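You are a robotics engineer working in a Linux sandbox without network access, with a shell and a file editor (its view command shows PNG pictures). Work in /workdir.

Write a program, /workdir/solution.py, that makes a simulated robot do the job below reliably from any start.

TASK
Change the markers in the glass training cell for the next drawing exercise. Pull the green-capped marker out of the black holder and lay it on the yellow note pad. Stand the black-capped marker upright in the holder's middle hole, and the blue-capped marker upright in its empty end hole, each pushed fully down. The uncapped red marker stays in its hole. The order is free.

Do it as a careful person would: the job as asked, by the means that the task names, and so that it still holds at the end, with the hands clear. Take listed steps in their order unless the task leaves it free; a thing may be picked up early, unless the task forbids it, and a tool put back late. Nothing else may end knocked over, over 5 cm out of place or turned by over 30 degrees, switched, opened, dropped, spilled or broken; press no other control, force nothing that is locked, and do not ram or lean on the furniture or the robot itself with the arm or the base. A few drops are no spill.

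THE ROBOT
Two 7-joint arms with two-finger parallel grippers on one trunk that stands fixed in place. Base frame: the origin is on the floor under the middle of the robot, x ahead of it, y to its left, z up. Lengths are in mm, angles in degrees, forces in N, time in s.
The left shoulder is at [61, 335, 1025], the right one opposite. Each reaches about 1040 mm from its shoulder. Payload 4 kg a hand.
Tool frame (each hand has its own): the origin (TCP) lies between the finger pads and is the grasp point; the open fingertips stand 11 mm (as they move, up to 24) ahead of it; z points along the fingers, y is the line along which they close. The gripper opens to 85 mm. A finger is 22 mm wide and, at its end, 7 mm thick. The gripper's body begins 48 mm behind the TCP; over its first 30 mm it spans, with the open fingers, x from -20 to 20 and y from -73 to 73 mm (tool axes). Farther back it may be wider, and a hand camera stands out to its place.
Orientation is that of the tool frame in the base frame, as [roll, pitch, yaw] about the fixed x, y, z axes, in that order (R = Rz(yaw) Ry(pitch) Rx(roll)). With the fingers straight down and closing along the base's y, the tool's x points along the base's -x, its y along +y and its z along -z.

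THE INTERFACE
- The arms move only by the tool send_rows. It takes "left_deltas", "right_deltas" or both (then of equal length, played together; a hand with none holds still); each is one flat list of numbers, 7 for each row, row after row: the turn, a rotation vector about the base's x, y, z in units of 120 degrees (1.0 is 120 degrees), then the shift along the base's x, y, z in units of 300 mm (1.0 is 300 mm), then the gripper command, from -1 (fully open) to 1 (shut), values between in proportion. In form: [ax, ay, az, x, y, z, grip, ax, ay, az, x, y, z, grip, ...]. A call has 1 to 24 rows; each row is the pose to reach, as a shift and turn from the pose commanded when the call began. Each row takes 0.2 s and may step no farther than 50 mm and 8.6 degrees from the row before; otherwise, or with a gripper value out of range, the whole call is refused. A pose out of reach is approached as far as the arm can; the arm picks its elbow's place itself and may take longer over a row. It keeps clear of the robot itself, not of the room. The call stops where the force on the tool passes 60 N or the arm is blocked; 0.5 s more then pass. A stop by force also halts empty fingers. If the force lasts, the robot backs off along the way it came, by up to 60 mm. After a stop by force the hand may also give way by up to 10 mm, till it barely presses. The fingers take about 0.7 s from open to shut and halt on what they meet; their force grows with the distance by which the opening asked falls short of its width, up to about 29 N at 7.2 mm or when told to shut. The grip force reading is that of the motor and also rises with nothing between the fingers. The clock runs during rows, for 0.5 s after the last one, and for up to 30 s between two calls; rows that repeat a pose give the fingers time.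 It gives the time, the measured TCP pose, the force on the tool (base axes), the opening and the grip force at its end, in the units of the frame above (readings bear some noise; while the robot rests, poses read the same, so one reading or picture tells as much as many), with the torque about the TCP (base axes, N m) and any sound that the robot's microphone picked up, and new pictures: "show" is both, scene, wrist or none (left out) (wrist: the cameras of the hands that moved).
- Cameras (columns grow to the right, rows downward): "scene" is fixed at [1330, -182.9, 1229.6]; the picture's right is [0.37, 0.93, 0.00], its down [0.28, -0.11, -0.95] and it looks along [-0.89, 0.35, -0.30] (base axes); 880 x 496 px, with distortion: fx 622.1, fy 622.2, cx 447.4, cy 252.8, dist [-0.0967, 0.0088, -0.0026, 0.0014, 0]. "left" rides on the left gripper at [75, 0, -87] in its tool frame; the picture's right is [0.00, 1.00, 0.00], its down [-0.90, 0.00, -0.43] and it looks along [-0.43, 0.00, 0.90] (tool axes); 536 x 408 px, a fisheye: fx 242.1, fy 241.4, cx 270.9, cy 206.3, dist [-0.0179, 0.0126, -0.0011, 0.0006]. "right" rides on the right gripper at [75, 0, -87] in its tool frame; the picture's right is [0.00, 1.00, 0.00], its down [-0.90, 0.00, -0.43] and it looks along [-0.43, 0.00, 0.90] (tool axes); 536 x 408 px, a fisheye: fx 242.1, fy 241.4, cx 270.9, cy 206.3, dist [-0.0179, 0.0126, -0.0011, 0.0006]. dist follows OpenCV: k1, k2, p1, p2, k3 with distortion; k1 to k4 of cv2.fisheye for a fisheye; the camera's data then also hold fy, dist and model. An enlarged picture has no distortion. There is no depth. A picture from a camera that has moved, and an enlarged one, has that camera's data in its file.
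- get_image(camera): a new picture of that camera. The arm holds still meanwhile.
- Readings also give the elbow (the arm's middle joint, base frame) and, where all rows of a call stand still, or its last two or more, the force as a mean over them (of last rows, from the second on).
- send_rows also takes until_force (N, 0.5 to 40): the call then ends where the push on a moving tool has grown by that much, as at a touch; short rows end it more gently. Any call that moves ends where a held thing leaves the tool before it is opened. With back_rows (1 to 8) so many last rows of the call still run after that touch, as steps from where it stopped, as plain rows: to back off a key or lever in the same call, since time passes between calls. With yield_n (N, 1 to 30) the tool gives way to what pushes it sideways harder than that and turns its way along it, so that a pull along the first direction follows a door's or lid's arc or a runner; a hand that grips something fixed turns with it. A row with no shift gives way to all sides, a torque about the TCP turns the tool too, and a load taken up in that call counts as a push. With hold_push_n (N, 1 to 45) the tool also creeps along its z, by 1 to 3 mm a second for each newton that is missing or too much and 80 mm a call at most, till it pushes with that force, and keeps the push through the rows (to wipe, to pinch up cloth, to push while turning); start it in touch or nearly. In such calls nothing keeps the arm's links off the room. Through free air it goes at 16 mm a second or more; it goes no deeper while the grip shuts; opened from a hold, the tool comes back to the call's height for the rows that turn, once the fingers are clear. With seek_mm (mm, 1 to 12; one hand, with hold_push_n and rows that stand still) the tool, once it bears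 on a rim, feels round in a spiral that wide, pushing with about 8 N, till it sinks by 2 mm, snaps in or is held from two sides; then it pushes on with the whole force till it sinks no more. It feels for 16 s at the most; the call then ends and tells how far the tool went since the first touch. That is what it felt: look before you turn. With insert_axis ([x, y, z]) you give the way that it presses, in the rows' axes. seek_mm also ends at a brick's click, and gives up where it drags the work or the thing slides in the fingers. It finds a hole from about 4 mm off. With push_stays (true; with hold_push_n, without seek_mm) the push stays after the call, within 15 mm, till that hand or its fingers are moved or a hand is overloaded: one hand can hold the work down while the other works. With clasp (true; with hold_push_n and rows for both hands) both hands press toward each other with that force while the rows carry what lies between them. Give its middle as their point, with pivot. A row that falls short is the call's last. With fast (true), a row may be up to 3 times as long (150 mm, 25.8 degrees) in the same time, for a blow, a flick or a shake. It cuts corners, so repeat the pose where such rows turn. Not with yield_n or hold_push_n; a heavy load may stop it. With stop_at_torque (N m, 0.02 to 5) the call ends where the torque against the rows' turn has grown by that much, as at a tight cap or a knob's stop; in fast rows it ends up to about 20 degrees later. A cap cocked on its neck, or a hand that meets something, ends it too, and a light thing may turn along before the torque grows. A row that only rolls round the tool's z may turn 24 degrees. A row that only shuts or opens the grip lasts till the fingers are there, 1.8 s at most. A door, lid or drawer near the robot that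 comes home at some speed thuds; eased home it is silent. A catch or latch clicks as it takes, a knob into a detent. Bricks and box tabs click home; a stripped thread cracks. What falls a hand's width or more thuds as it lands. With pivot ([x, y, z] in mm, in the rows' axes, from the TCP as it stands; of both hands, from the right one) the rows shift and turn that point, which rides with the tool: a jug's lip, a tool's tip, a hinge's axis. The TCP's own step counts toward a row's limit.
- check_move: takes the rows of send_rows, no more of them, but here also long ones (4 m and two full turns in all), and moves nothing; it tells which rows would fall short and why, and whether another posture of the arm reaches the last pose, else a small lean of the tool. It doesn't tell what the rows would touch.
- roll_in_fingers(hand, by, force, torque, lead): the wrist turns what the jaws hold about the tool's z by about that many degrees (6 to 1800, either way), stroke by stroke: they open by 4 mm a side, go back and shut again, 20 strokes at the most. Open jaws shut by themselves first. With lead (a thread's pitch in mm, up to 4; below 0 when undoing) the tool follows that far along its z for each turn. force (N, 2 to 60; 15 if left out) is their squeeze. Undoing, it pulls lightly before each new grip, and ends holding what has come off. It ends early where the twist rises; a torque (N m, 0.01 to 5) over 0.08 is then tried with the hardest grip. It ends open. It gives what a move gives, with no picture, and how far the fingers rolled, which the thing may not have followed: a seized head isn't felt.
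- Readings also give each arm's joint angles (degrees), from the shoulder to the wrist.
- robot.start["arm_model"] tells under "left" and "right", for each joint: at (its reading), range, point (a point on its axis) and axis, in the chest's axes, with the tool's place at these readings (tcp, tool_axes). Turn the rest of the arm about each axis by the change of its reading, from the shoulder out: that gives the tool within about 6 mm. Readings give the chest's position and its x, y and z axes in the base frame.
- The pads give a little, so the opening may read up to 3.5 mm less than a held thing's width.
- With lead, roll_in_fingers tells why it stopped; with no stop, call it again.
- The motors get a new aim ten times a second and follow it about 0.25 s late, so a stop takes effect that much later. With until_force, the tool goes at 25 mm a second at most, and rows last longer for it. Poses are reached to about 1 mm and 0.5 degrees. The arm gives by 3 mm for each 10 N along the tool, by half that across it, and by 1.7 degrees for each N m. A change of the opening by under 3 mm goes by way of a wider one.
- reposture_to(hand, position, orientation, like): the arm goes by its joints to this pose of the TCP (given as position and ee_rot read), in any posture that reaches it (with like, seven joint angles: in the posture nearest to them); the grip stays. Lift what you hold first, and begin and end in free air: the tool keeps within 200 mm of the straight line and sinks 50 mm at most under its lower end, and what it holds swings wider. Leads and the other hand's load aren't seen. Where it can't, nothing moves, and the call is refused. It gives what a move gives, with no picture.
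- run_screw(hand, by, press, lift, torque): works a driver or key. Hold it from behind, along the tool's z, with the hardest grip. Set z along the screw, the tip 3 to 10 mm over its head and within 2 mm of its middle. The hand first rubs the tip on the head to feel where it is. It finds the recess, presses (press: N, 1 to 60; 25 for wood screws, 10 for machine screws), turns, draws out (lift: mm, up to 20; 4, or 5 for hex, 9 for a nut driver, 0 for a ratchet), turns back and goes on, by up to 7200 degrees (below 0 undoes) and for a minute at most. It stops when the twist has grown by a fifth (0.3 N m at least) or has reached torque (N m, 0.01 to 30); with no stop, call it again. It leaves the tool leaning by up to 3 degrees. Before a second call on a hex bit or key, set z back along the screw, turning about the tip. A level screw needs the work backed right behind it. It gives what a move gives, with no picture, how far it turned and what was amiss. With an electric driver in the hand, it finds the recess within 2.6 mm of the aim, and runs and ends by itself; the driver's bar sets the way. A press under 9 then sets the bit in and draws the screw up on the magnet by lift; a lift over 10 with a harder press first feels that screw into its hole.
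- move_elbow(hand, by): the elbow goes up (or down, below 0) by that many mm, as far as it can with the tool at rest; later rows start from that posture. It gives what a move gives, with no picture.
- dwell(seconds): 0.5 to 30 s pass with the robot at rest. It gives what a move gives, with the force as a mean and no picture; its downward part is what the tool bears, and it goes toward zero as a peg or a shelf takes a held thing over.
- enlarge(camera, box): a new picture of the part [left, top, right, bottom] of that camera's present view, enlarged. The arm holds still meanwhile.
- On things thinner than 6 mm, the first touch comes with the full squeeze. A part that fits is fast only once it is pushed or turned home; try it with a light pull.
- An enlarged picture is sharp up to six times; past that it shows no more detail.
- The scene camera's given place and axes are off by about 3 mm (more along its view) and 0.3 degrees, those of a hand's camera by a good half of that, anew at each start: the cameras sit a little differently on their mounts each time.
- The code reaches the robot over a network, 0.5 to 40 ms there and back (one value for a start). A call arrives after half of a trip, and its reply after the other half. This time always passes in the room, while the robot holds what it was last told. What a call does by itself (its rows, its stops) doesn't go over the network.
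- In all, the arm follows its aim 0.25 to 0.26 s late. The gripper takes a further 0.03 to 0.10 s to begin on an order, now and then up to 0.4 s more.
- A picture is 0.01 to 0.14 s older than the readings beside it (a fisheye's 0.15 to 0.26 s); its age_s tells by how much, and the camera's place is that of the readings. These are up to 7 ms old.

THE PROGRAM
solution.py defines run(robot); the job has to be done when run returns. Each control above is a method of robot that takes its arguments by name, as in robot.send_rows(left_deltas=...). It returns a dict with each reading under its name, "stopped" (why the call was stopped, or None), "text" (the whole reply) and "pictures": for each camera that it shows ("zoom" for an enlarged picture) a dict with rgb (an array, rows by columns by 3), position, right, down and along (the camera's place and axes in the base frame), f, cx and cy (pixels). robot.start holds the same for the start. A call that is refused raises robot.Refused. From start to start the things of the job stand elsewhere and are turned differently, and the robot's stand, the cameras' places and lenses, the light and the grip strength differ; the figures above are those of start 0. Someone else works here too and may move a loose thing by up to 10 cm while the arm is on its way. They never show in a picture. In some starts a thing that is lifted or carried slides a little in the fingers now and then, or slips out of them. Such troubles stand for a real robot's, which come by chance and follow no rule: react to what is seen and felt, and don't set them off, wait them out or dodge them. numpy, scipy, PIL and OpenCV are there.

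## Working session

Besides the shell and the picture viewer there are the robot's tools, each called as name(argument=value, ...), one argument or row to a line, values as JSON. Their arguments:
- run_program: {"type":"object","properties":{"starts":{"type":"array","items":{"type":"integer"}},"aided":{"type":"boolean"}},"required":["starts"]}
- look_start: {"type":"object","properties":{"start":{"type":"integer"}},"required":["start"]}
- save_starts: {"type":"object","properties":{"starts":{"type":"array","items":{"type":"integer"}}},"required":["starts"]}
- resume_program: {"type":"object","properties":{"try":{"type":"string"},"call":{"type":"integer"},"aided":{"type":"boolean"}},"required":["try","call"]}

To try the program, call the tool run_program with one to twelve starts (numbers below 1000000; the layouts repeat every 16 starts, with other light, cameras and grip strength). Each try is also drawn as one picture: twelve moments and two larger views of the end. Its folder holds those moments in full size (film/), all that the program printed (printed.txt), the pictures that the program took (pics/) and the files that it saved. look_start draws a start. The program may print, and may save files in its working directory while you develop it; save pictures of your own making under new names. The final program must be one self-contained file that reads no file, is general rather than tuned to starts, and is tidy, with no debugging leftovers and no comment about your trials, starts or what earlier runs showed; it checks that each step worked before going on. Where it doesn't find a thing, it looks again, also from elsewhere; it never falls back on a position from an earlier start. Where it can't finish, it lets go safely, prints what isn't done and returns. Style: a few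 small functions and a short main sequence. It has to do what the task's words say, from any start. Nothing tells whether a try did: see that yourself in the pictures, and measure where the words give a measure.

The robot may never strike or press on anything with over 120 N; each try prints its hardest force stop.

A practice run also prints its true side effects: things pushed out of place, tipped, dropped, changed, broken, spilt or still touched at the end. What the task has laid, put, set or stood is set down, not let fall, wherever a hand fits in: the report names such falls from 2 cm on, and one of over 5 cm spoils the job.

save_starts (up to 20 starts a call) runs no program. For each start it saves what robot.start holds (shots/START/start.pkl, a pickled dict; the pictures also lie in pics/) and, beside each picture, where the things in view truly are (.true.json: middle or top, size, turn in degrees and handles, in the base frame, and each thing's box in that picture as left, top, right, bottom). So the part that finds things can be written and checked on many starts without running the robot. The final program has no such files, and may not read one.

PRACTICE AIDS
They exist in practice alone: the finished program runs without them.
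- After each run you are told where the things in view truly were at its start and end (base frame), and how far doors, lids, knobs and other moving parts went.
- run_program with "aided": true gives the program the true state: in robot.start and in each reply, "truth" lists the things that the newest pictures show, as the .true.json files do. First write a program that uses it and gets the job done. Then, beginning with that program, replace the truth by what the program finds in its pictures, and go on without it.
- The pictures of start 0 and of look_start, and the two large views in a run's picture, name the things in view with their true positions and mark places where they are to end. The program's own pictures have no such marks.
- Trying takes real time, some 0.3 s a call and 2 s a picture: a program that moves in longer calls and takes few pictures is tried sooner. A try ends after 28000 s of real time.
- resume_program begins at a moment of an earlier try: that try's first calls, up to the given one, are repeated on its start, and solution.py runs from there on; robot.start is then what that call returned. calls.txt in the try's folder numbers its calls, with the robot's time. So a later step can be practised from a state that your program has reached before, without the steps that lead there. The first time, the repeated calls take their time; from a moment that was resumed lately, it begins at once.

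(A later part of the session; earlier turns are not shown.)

run_program(
  starts=[200,201,202,203,204,205,206,207,208,209,210,211],
)

```text
start 200: the program ran to its end; ended at 455 s after 240 calls; force stops 0; side effects: none; picture: runs/018_start200/film.png
truly, at the start (base frame, mm): green marker middle [739.0, 281.0, 943.0], turned 180.0 degrees; note pad middle [783.0, -95.0, 848.0], turned -171.0 degrees; black marker middle [672.0, 255.0, 851.0], turned 159.0 degrees; black marker holder second hole top [778.0, 281.0, 877.0], turned -179.0 degrees; blue marker middle [766.0, 122.0, 851.0], turned -90.0 degrees; black marker holder third hole top [739.0, 281.0, 877.0], turned -179.0 degrees; cell door middle [251.0, 401.0, 1227.0], turned to 105.0 degrees (shut 0.0, open 110.0); marker cap middle [739.0, 281.0, 999.0], turned 180.0 degrees; marker cap middle [655.0, 202.0, 852.0], turned 159.0 degrees
truly, at the end (base frame, mm): green marker middle [789.0, -94.0, 857.0], turned -140.0 degrees; note pad middle [784.0, -95.0, 848.0], turned -171.0 degrees; black marker middle [778.0, 281.0, 943.0], turned 61.0 degrees; black marker holder second hole top [778.0, 281.0, 877.0], turned -179.0 degrees; blue marker middle [739.0, 282.0, 943.0], turned -70.0 degrees; black marker holder third hole top [739.0, 281.0, 877.0], turned -179.0 degrees; cell door middle [251.0, 401.0, 1227.0], turned to 105.0 degrees (shut 0.0, open 110.0)
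truly, parts that move: cell door turns from 0 (shut) to 110 (open) degrees: 105 at the start, 105 to 105 on the way, 105 at the end; toy car wheel turns from 0 (shut) to 360 (open) degrees: 0 at the start, 0 to 0 on the way, 0 at the end; toy car wheel turns from 0 (shut) to 360 (open) degrees: 0 at the start, 0 to 0 on the way, 0 at the end; toy car wheel turns from 0 (shut) to 360 (open) degrees: 0 at the start, 0 to 0 on the way, 0 at the end; controller main switch turns from 0 (shut) to 90 (open) degrees: 90 at the start, 90 to 90 on the way, 90 at the end
Trouble: the marker slipped out of the fingers
Trouble: the marker slipped out of the fingers
Done.

start 201: the program ran to its end; ended at 317 s after 168 calls; force stops 0; side effects: none; picture: runs/018_start201/film.png
truly, at the start (base frame, mm): green marker middle [739.0, 281.0, 943.0], turned 180.0 degrees; note pad middle [632.0, -90.0, 850.0], turned 103.0 degrees; black marker middle [672.0, 255.0, 851.0], turned 159.0 degrees; black marker holder second hole top [778.0, 281.0, 877.0], turned -179.0 degrees; blue marker middle [766.0, 122.0, 851.0], turned -90.0 degrees; black marker holder third hole top [739.0, 281.0, 877.0], turned -179.0 degrees; cell door middle [251.0, 401.0, 1227.0], turned to 105.0 degrees (shut 0.0, open 110.0); marker cap middle [655.0, 202.0, 852.0], turned 159.0 degrees
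truly, at the end (base frame, mm): green marker middle [633.0, -91.0, 859.0], turned -91.0 degrees; note pad middle [632.0, -90.0, 850.0], turned 103.0 degrees; black marker middle [779.0, 282.0, 943.0], turned -116.0 degrees; black marker holder second hole top [778.0, 281.0, 877.0], turned -179.0 degrees; blue marker middle [740.0, 282.0, 943.0], turned -113.0 degrees; black marker holder third hole top [739.0, 281.0, 877.0], turned -179.0 degrees; cell door middle [251.0, 401.0, 1227.0], turned to 105.0 degrees (shut 0.0, open 110.0)
truly, parts that move: cell door turns from 0 (shut) to 110 (open) degrees: 105 at the start, 105 to 105 on the way, 105 at the end; toy car wheel turns from 0 (shut) to 360 (open) degrees: 0 at the start, 0 to 0 on the way, 0 at the end; controller main switch turns from 0 (shut) to 90 (open) degrees: 90 at the start, 90 to 90 on the way, 90 at the end; toy car wheel turns from 0 (shut) to 360 (open) degrees: 0 at the start, 0 to 0 on the way, 0 at the end; toy car wheel turns from 0 (shut) to 360 (open) degrees: 0 at the start, 0 to 0 on the way, 0 at the end
Done.

start 202: the program ran to its end; ended at 243 s after 120 calls; force stops 0; side effects: none; picture: runs/018_start202/film.png
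truly, at the start (base frame, mm): green marker middle [686.0, -288.0, 943.0], turned 135.0 degrees; note pad middle [427.0, -479.0, 850.0], turned 73.0 degrees; black marker middle [621.0, -259.0, 851.0], turned 114.0 degrees; black marker holder second hole top [714.0, -315.0, 877.0], turned 136.0 degrees; blue marker middle [593.0, -420.0, 851.0], turned -135.0 degrees; black marker holder third hole top [686.0, -288.0, 877.0], turned 136.0 degrees; cell door middle [426.0, 141.0, 1227.0], turned to 105.0 degrees (shut 0.0, open 110.0); marker cap middle [571.0, -285.0, 852.0], turned 114.0 degrees; marker cap middle [686.0, -288.0, 999.0], turned 135.0 degrees; marker cap middle [634.0, -458.0, 852.0], turned -135.0 degrees
truly, at the end (base frame, mm): green marker middle [421.0, -476.0, 859.0], turned 43.0 degrees; note pad middle [427.0, -479.0, 850.0], turned 73.0 degrees; black marker middle [715.0, -316.0, 943.0], turned -131.0 degrees; blue marker middle [686.0, -287.0, 943.0], turned -113.0 degrees; cell door middle [426.0, 141.0, 1227.0], turned to 105.0 degrees (shut 0.0, open 110.0); cell door handle middle [320.0, 412.0, 1170.0], turned to 0.0 degrees (shut 0.0, open 90.0)
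truly, parts that move: cell door turns from 0 (shut) to 110 (open) degrees: 105 at the start, 105 to 105 on the way, 105 at the end; cell door handle turns from 0 (shut) to 90 (open) degrees: 0 at the start, 0 to 0 on the way, 0 at the end; toy car wheel turns from 0 (shut) to 360 (open) degrees: 0 at the start, 0 to 0 on the way, 0 at the end
Done.

start 203: the program ran to its end; ended at 289 s after 148 calls; force stops 0; side effects: none; picture: runs/018_start203/film.png
truly, at the start (base frame, mm): green marker middle [739.0, 281.0, 943.0], turned 180.0 degrees; note pad middle [764.0, 19.0, 848.0], turned 90.0 degrees; black marker middle [672.0, 255.0, 851.0], turned 159.0 degrees; blue marker middle [766.0, 122.0, 851.0], turned -90.0 degrees; black marker holder third hole top [739.0, 281.0, 877.0], turned -179.0 degrees; cell door middle [251.0, 401.0, 1227.0], turned to 105.0 degrees (shut 0.0, open 110.0); marker cap middle [739.0, 281.0, 999.0], turned 180.0 degrees; marker cap middle [655.0, 202.0, 852.0], turned 159.0 degrees
truly, at the end (base frame, mm): green marker middle [764.0, 19.0, 857.0], turned -87.0 degrees; note pad middle [764.0, 19.0, 848.0], turned 90.0 degrees; black marker middle [778.0, 282.0, 943.0], turned -114.0 degrees; black marker holder second hole top [778.0, 281.0, 877.0], turned -179.0 degrees; blue marker middle [740.0, 282.0, 943.0], turned -114.0 degrees; black marker holder third hole top [739.0, 281.0, 877.0], turned -179.0 degrees; cell door middle [251.0, 401.0, 1227.0], turned to 105.0 degrees (shut 0.0, open 110.0); cell door handle middle [-15.0, 518.0, 1170.0], turned to 0.0 degrees (shut 0.0, open 90.0)
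truly, parts that move: cell door turns from 0 (shut) to 110 (open) degrees: 105 at the start, 105 to 105 on the way, 105 at the end; toy car wheel turns from 0 (shut) to 360 (open) degrees: 0 at the start, 0 to 0 on the way, 0 at the end; toy car wheel turns from 0 (shut) to 360 (open) degrees: 0 at the start, 0 to 0 on the way, 0 at the end; toy car wheel turns from 0 (shut) to 360 (open) degrees: 0 at the start, 0 to 0 on the way, 0 at the end; controller main switch turns from 0 (shut) to 90 (open) degrees: 90 at the start, 90 to 90 on the way, 90 at the end; cell door handle turns from 0 (shut) to 90 (open) degrees: 0 at the start, 0 to 0 on the way, 0 at the end
Done.

start 204: the program ran to its end; ended at 235 s after 125 calls; force stops 0; side effects: none; picture: runs/018_start204/film.png
truly, at the start (base frame, mm): green marker middle [689.0, 331.0, 943.0], turned -180.0 degrees; note pad middle [627.0, 8.0, 850.0], turned 142.0 degrees; black marker middle [622.0, 306.0, 851.0], turned 159.0 degrees; black marker holder second hole top [728.0, 332.0, 877.0], turned -179.0 degrees; blue marker middle [716.0, 172.0, 851.0], turned -90.0 degrees; black marker holder third hole top [689.0, 331.0, 877.0], turned -179.0 degrees; cell door middle [201.0, 451.0, 1227.0], turned to 105.0 degrees (shut 0.0, open 110.0); cell door handle middle [-65.0, 568.0, 1170.0], turned to 0.0 degrees (shut 0.0, open 90.0); marker cap middle [605.0, 252.0, 852.0], turned 159.0 degrees
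truly, at the end (base frame, mm): green marker middle [629.0, 5.0, 859.0], turned 172.0 degrees; note pad middle [627.0, 8.0, 850.0], turned 142.0 degrees; black marker middle [726.0, 331.0, 943.0], turned -115.0 degrees; black marker holder second hole top [727.0, 332.0, 877.0], turned -179.0 degrees; blue marker middle [687.0, 330.0, 943.0], turned -98.0 degrees; black marker holder third hole top [689.0, 331.0, 877.0], turned -179.0 degrees; cell door middle [201.0, 451.0, 1227.0], turned to 105.0 degrees (shut 0.0, open 110.0)
truly, parts that move: cell door turns from 0 (shut) to 110 (open) degrees: 105 at the start, 105 to 105 on the way, 105 at the end; cell door handle turns from 0 (shut) to 90 (open) degrees: 0 at the start, 0 to 0 on the way, 0 at the end; toy car wheel turns from 0 (shut) to 360 (open) degrees: 0 at the start, 0 to 0 on the way, 0 at the end; toy car wheel turns from 0 (shut) to 360 (open) degrees: 0 at the start, 0 to 0 on the way, 0 at the end; toy car wheel turns from 0 (shut) to 360 (open) degrees: 0 at the start, 0 to 0 on the way, 0 at the end; toy car wheel turns from 0 (shut) to 360 (open) degrees: 0 at the start, 0 to 0 on the way, 0 at the end
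Done.

start 205: the program ran to its end; ended at 291 s after 145 calls; force stops 0; side effects: none; picture: runs/018_start205/film.png
truly, at the start (base frame, mm): green marker middle [739.0, 381.0, 943.0], turned 180.0 degrees; note pad middle [755.0, 18.0, 848.0], turned -161.0 degrees; black marker middle [672.0, 355.0, 851.0], turned 159.0 degrees; black marker holder second hole top [778.0, 381.0, 877.0], turned -179.0 degrees; blue marker middle [766.0, 222.0, 851.0], turned -90.0 degrees; black marker holder third hole top [739.0, 381.0, 877.0], turned -179.0 degrees; cell door middle [251.0, 501.0, 1227.0], turned to 105.0 degrees (shut 0.0, open 110.0)
truly, at the end (base frame, mm): green marker middle [756.0, 16.0, 857.0], turned -131.0 degrees; note pad middle [755.0, 18.0, 848.0], turned -161.0 degrees; black marker middle [777.0, 382.0, 943.0], turned -115.0 degrees; black marker holder second hole top [778.0, 381.0, 877.0], turned -179.0 degrees; blue marker middle [739.0, 380.0, 943.0], turned -103.0 degrees; black marker holder third hole top [739.0, 381.0, 877.0], turned -179.0 degrees; cell door middle [251.0, 501.0, 1227.0], turned to 105.0 degrees (shut 0.0, open 110.0)
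truly, parts that move: cell door turns from 0 (shut) to 110 (open) degrees: 105 at the start, 105 to 105 on the way, 105 at the end; toy car wheel turns from 0 (shut) to 360 (open) degrees: 0 at the start, 0 to 0 on the way, 0 at the end; toy car wheel turns from 0 (shut) to 360 (open) degrees: 0 at the start, 0 to 0 on the way, 0 at the end; toy car wheel turns from 0 (shut) to 360 (open) degrees: 0 at the start, 0 to 0 on the way, 0 at the end; toy car wheel turns from 0 (shut) to 360 (open) degrees: 0 at the start, 0 to 0 on the way, 0 at the end
Done.

start 206: the program ran to its end; ended at 235 s after 123 calls; force stops 0; side effects: none; picture: runs/018_start206/film.png
truly, at the start (base frame, mm): green marker middle [689.0, 331.0, 943.0], turned 180.0 degrees; note pad middle [683.0, -69.0, 848.0], turned 43.0 degrees; black marker middle [622.0, 305.0, 851.0], turned 159.0 degrees; blue marker middle [716.0, 172.0, 851.0], turned -90.0 degrees; black marker holder third hole top [689.0, 331.0, 877.0], turned -179.0 degrees; cell door middle [201.0, 451.0, 1227.0], turned to 105.0 degrees (shut 0.0, open 110.0); marker cap middle [689.0, 331.0, 999.0], turned 180.0 degrees; marker cap middle [605.0, 252.0, 852.0], turned 159.0 degrees
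truly, at the end (base frame, mm): green marker middle [687.0, -69.0, 857.0], turned -150.0 degrees; note pad middle [683.0, -69.0, 848.0], turned 43.0 degrees; black marker middle [726.0, 331.0, 943.0], turned -114.0 degrees; black marker holder second hole top [728.0, 332.0, 877.0], turned -179.0 degrees; blue marker middle [688.0, 331.0, 943.0], turned -96.0 degrees; black marker holder third hole top [689.0, 331.0, 877.0], turned -179.0 degrees; cell door middle [201.0, 451.0, 1227.0], turned to 105.0 degrees (shut 0.0, open 110.0)
truly, parts that move: cell door turns from 0 (shut) to 110 (open) degrees: 105 at the start, 105 to 105 on the way, 105 at the end; toy car wheel turns from 0 (shut) to 360 (open) degrees: 0 at the start, 0 to 0 on the way, 0 at the end; toy car wheel turns from 0 (shut) to 360 (open) degrees: 0 at the start, 0 to 0 on the way, 0 at the end; toy car wheel turns from 0 (shut) to 360 (open) degrees: 0 at the start, 0 to 0 on the way, 0 at the end; toy car wheel turns from 0 (shut) to 360 (open) degrees: 0 at the start, 0 to 0 on the way, 0 at the end
Done.

start 207: the program ran to its end; ended at 319 s after 173 calls; force stops 0; side effects: none; picture: runs/018_start207/film.png
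truly, at the start (base frame, mm): green marker middle [689.0, 281.0, 943.0], turned -180.0 degrees; note pad middle [601.0, -66.0, 850.0], turned -111.0 degrees; black marker middle [622.0, 256.0, 851.0], turned 159.0 degrees; black marker holder second hole top [728.0, 282.0, 877.0], turned -179.0 degrees; blue marker middle [716.0, 122.0, 851.0], turned -90.0 degrees; black marker holder third hole top [689.0, 281.0, 877.0], turned -179.0 degrees; cell door middle [201.0, 401.0, 1227.0], turned to 105.0 degrees (shut 0.0, open 110.0); marker cap middle [689.0, 281.0, 999.0], turned -180.0 degrees; marker cap middle [605.0, 202.0, 852.0], turned 159.0 degrees
truly, at the end (base frame, mm): green marker middle [610.0, -66.0, 859.0], turned 33.0 degrees; note pad middle [601.0, -66.0, 850.0], turned -111.0 degrees; black marker middle [728.0, 281.0, 943.0], turned -113.0 degrees; black marker holder second hole top [728.0, 282.0, 877.0], turned -179.0 degrees; blue marker middle [689.0, 280.0, 943.0], turned -73.0 degrees; black marker holder third hole top [689.0, 281.0, 877.0], turned -179.0 degrees; cell door middle [201.0, 401.0, 1227.0], turned to 105.0 degrees (shut 0.0, open 110.0); cell door handle middle [-65.0, 518.0, 1170.0], turned to 0.0 degrees (shut 0.0, open 90.0)
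truly, parts that move: cell door turns from 0 (shut) to 110 (open) degrees: 105 at the start, 105 to 105 on the way, 105 at the end; toy car wheel turns from 0 (shut) to 360 (open) degrees: 0 at the start, 0 to 0 on the way, 0 at the end; toy car wheel turns from 0 (shut) to 360 (open) degrees: 0 at the start, 0 to 0 on the way, 0 at the end; toy car wheel turns from 0 (shut) to 360 (open) degrees: 0 at the start, 0 to 0 on the way, 0 at the end; cell door handle turns from 0 (shut) to 90 (open) degrees: 0 at the start, 0 to 0 on the way, 0 at the end
Trouble: the marker slipped out of the fingers
Done.

start 208: the program ran to its end; ended at 357 s after 187 calls; force stops 0; side effects: none; picture: runs/018_start208/film.png
truly, at the start (base frame, mm): green marker middle [739.0, 281.0, 943.0], turned 180.0 degrees; note pad middle [695.0, -80.0, 850.0], turned 108.0 degrees; black marker middle [672.0, 255.0, 851.0], turned 159.0 degrees; black marker holder second hole top [778.0, 281.0, 877.0], turned -179.0 degrees; blue marker middle [766.0, 122.0, 851.0], turned -90.0 degrees; black marker holder third hole top [739.0, 281.0, 877.0], turned -179.0 degrees; cell door middle [251.0, 401.0, 1227.0], turned to 105.0 degrees (shut 0.0, open 110.0); cell door handle middle [-15.0, 518.0, 1170.0], turned to 0.0 degrees (shut 0.0, open 90.0); marker cap middle [655.0, 202.0, 852.0], turned 159.0 degrees
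truly, at the end (base frame, mm): green marker middle [697.0, -75.0, 859.0], turned -85.0 degrees; note pad middle [695.0, -81.0, 850.0], turned 108.0 degrees; black marker middle [776.0, 282.0, 943.0], turned -112.0 degrees; black marker holder second hole top [777.0, 282.0, 877.0], turned -179.0 degrees; blue marker middle [738.0, 282.0, 943.0], turned -169.0 degrees; black marker holder third hole top [738.0, 281.0, 877.0], turned -179.0 degrees; cell door middle [251.0, 401.0, 1227.0], turned to 105.0 degrees (shut 0.0, open 110.0); cell door handle middle [-15.0, 518.0, 1170.0], turned to 0.0 degrees (shut 0.0, open 90.0)
truly, parts that move: cell door turns from 0 (shut) to 110 (open) degrees: 105 at the start, 105 to 105 on the way, 105 at the end; cell door handle turns from 0 (shut) to 90 (open) degrees: 0 at the start, 0 to 0 on the way, 0 at the end; toy car wheel turns from 0 (shut) to 360 (open) degrees: 0 at the start, 0 to 0 on the way, 0 at the end; toy car wheel turns from 0 (shut) to 360 (open) degrees: 0 at the start, 0 to 0 on the way, 0 at the end; toy car wheel turns from 0 (shut) to 360 (open) degrees: 0 at the start, 0 to 0 on the way, 0 at the end; toy car wheel turns from 0 (shut) to 360 (open) degrees: 0 at the start, 0 to 0 on the way, 0 at the end; controller main switch turns from 0 (shut) to 90 (open) degrees: 90 at the start, 90 to 90 on the way, 90 at the end
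Trouble: the marker slipped out of the fingers
Trouble: the marker slipped out of the fingers
Done.

start 209: the program ran to its end; ended at 220 s after 111 calls; force stops 0; side effects: none; picture: runs/018_start209/film.png
truly, at the start (base frame, mm): green marker middle [689.0, 331.0, 943.0], turned 180.0 degrees; note pad middle [637.0, -30.0, 850.0], turned 137.0 degrees; black marker middle [622.0, 305.0, 851.0], turned 159.0 degrees; blue marker middle [716.0, 172.0, 851.0], turned -90.0 degrees; black marker holder third hole top [689.0, 331.0, 877.0], turned -179.0 degrees; cell door middle [201.0, 451.0, 1227.0], turned to 105.0 degrees (shut 0.0, open 110.0); marker cap middle [689.0, 331.0, 999.0], turned 180.0 degrees; marker cap middle [605.0, 252.0, 852.0], turned 159.0 degrees
truly, at the end (base frame, mm): green marker middle [634.0, -36.0, 859.0], turned 167.0 degrees; note pad middle [637.0, -30.0, 850.0], turned 137.0 degrees; black marker middle [727.0, 331.0, 943.0], turned -115.0 degrees; black marker holder second hole top [728.0, 332.0, 877.0], turned -179.0 degrees; blue marker middle [690.0, 330.0, 943.0], turned -100.0 degrees; black marker holder third hole top [689.0, 331.0, 877.0], turned -179.0 degrees; cell door middle [201.0, 451.0, 1227.0], turned to 105.0 degrees (shut 0.0, open 110.0)
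truly, parts that move: cell door turns from 0 (shut) to 110 (open) degrees: 105 at the start, 105 to 105 on the way, 105 at the end; toy car wheel turns from 0 (shut) to 360 (open) degrees: 0 at the start, 0 to 0 on the way, 0 at the end; toy car wheel turns from 0 (shut) to 360 (open) degrees: 0 at the start, 0 to 0 on the way, 0 at the end; toy car wheel turns from 0 (shut) to 360 (open) degrees: 0 at the start, 0 to 0 on the way, 0 at the end; controller main switch turns from 0 (shut) to 90 (open) degrees: 90 at the start, 90 to 90 on the way, 90 at the end
Done.

start 210: the program ran to its end; ended at 247 s after 121 calls; force stops 0; side effects: none; picture: runs/018_start210/film.png
truly, at the start (base frame, mm): green marker middle [689.0, 281.0, 943.0], turned -180.0 degrees; note pad middle [709.0, -132.0, 848.0], turned 129.0 degrees; black marker middle [622.0, 256.0, 851.0], turned 159.0 degrees; black marker holder second hole top [728.0, 282.0, 877.0], turned -179.0 degrees; blue marker middle [716.0, 122.0, 851.0], turned -90.0 degrees; black marker holder third hole top [689.0, 281.0, 877.0], turned -179.0 degrees; cell door middle [201.0, 401.0, 1227.0], turned to 105.0 degrees (shut 0.0, open 110.0); marker cap middle [689.0, 281.0, 999.0], turned -180.0 degrees; marker cap middle [605.0, 202.0, 852.0], turned 159.0 degrees
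truly, at the end (base frame, mm): green marker middle [712.0, -130.0, 857.0], turned -80.0 degrees; note pad middle [710.0, -138.0, 848.0], turned 129.0 degrees; black marker middle [728.0, 283.0, 943.0], turned -113.0 degrees; black marker holder second hole top [728.0, 282.0, 877.0], turned -179.0 degrees; blue marker middle [689.0, 283.0, 943.0], turned -100.0 degrees; black marker holder third hole top [689.0, 281.0, 877.0], turned -179.0 degrees; cell door middle [201.0, 401.0, 1227.0], turned to 105.0 degrees (shut 0.0, open 110.0)
truly, parts that move: cell door turns from 0 (shut) to 110 (open) degrees: 105 at the start, 105 to 105 on the way, 105 at the end; toy car wheel turns from 0 (shut) to 360 (open) degrees: 0 at the start, 0 to 0 on the way, 0 at the end; toy car wheel turns from 0 (shut) to 360 (open) degrees: 0 at the start, 0 to 0 on the way, 0 at the end; toy car wheel turns from 0 (shut) to 360 (open) degrees: 0 at the start, 0 to 0 on the way, 0 at the end; controller main switch turns from 0 (shut) to 90 (open) degrees: 90 at the start, 90 to 90 on the way, 90 at the end
Done.

start 211: the program ran to its end; ended at 277 s after 140 calls; force stops 0; side effects: none; picture: runs/018_start211/film.png
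truly, at the start (base frame, mm): green marker middle [739.0, 381.0, 943.0], turned -180.0 degrees; note pad middle [667.0, 35.0, 850.0], turned 76.0 degrees; black marker middle [672.0, 356.0, 851.0], turned 159.0 degrees; black marker holder second hole top [778.0, 382.0, 877.0], turned -179.0 degrees; blue marker middle [766.0, 222.0, 851.0], turned -90.0 degrees; black marker holder third hole top [739.0, 381.0, 877.0], turned -179.0 degrees; cell door middle [251.0, 501.0, 1227.0], turned to 105.0 degrees (shut 0.0, open 110.0); cell door handle middle [-15.0, 618.0, 1170.0], turned to 0.0 degrees (shut 0.0, open 90.0)
truly, at the end (base frame, mm): green marker middle [675.0, 33.0, 859.0], turned -133.0 degrees; note pad middle [667.0, 34.0, 850.0], turned 75.0 degrees; black marker middle [779.0, 382.0, 943.0], turned -114.0 degrees; black marker holder second hole top [778.0, 382.0, 877.0], turned -179.0 degrees; blue marker middle [740.0, 382.0, 943.0], turned -103.0 degrees; black marker holder third hole top [739.0, 381.0, 877.0], turned -179.0 degrees; cell door middle [251.0, 501.0, 1227.0], turned to 105.0 degrees (shut 0.0, open 110.0)
truly, parts that move: cell door turns from 0 (shut) to 110 (open) degrees: 105 at the start, 105 to 105 on the way, 105 at the end; cell door handle turns from 0 (shut) to 90 (open) degrees: 0 at the start, 0 to 0 on the way, 0 at the end; toy car wheel turns from 0 (shut) to 360 (open) degrees: 0 at the start, 0 to 0 on the way, 0 at the end; toy car wheel turns from 0 (shut) to 360 (open) degrees: 0 at the start, 0 to 0 on the way, 0 at the end; toy car wheel turns from 0 (shut) to 360 (open) degrees: 0 at the start, 0 to 0 on the way, 0 at the end; controller main switch turns from 0 (shut) to 90 (open) degrees: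 90 at the start, 90 to 90 on the way, 90 at the end; toy car wheel turns from 0 (shut) to 360 (open) degrees: 0 at the start, 0 to 0 on the way, 0 at the end
Done.
```

View /workdir/runs/018_start210/film.png

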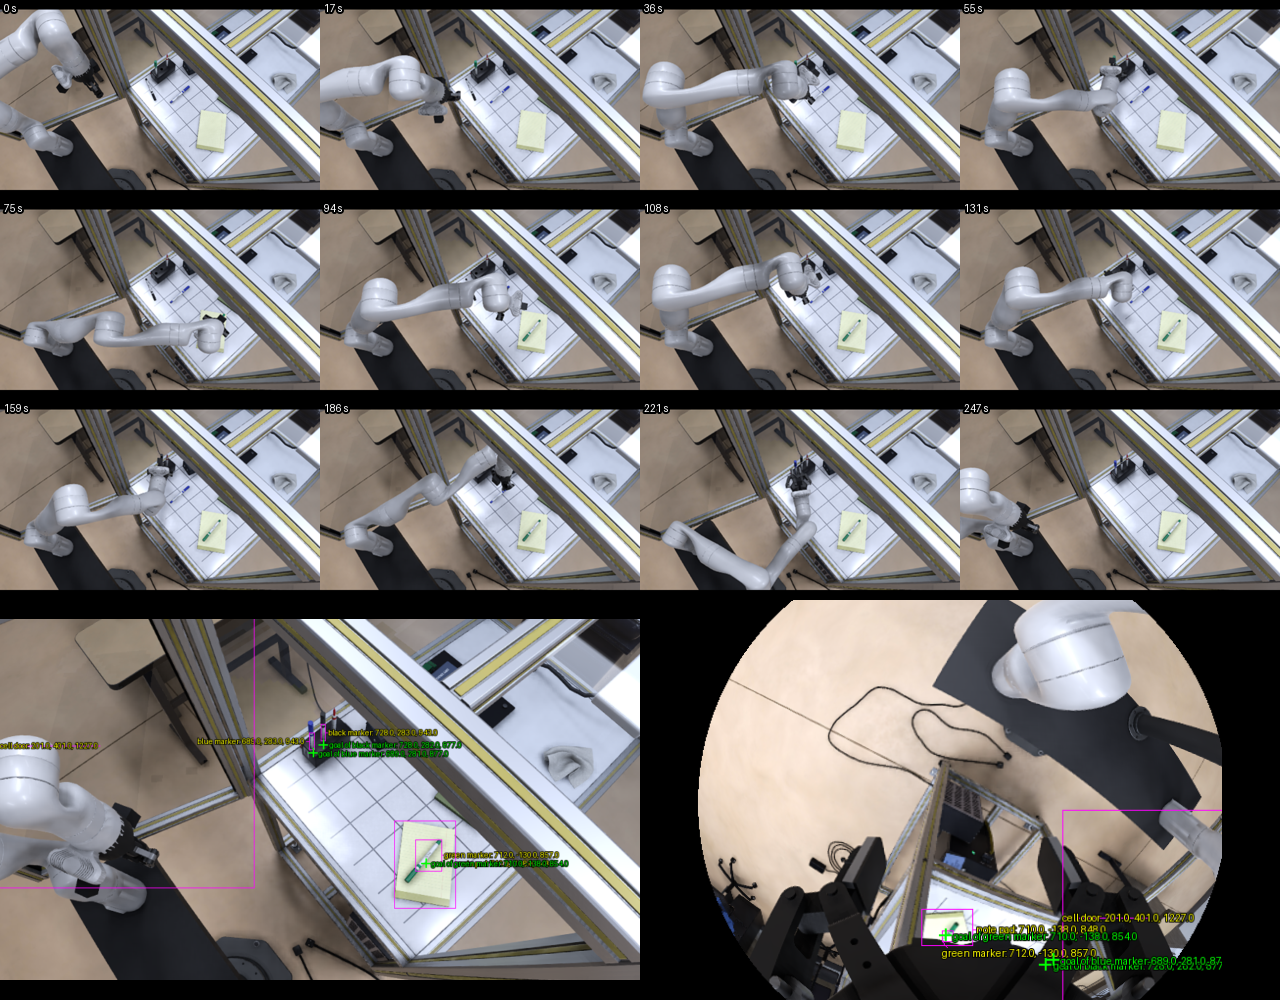

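```bash
cd /workdir && cp solution.py old/final_018.py; ls runs/018_start210 runs/018_start210/film runs/018_start210/pics; sed -n 8,50p runs/018_start210/calls.txt | cut -c1-200
```

```text
runs/018_start210:
calls.txt
film
film.png
pics
printed.txt
solution.py

runs/018_start210/film:
00_0s.png
01_17s.png
02_36s.png
03_55s.png
04_75s.png
05_94s.png
06_108s.png
07_131s.png
08_159s.png
09_186s.png
10_221s.png
11_247s.png

runs/018_start210/pics:
000_left.json
000_left.png
000_right.json
000_right.png
000_scene.json
000_scene.png
018_scene.json
018_scene.png
020_left.json
020_left.png
029_left.json
029_left.png
063_scene.json
063_scene.png
065_left.json
065_left.png
074_left.json
074_left.png
091_left.json
091_left.png
108_scene.json
108_scene.png
110_left.json
110_left.png
116_left.json
116_left.png
128_left.json
128_left.png
141_scene.json
141_scene.png
143_left.json
143_left.png
8 16.8 s reposture_to
9 18.9 s reposture_to
10 21.0 s reposture_to
11 23.2 s reposture_to
12 25.4 s reposture_to
13 26.4 s dwell
14 26.5 s get_image
15 27.5 s dwell
16 27.6 s get_image
17 36.1 s reposture_to
18 37.9 s reposture_to
19 39.7 s reposture_to
20 41.5 s reposture_to
21 43.4 s reposture_to
22 44.4 s dwell
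23 44.4 s get_image
24 46.0 s send_rows
25 50.2 s send_rows
26 51.9 s send_rows
27 55.3 s send_rows
28 56.2 s send_rows
29 58.8 s reposture_to
30 61.1 s reposture_to
31 63.4 s reposture_to
32 65.6 s reposture_to
33 67.9 s reposture_to
34 70.2 s reposture_to
35 72.4 s reposture_to
36 74.7 s reposture_to
37 76.2 s send_rows
38 80.5 s send_rows
39 82.2 s send_rows
40 85.2 s send_rows
41 87.5 s reposture_to
42 89.6 s reposture_to
43 91.7 s reposture_to
44 93.8 s reposture_to
45 95.9 s reposture_to
46 98.0 s reposture_to
47 99.1 s dwell
48 99.1 s get_image
49 100.2 s dwell
50 100.2 s get_image
```

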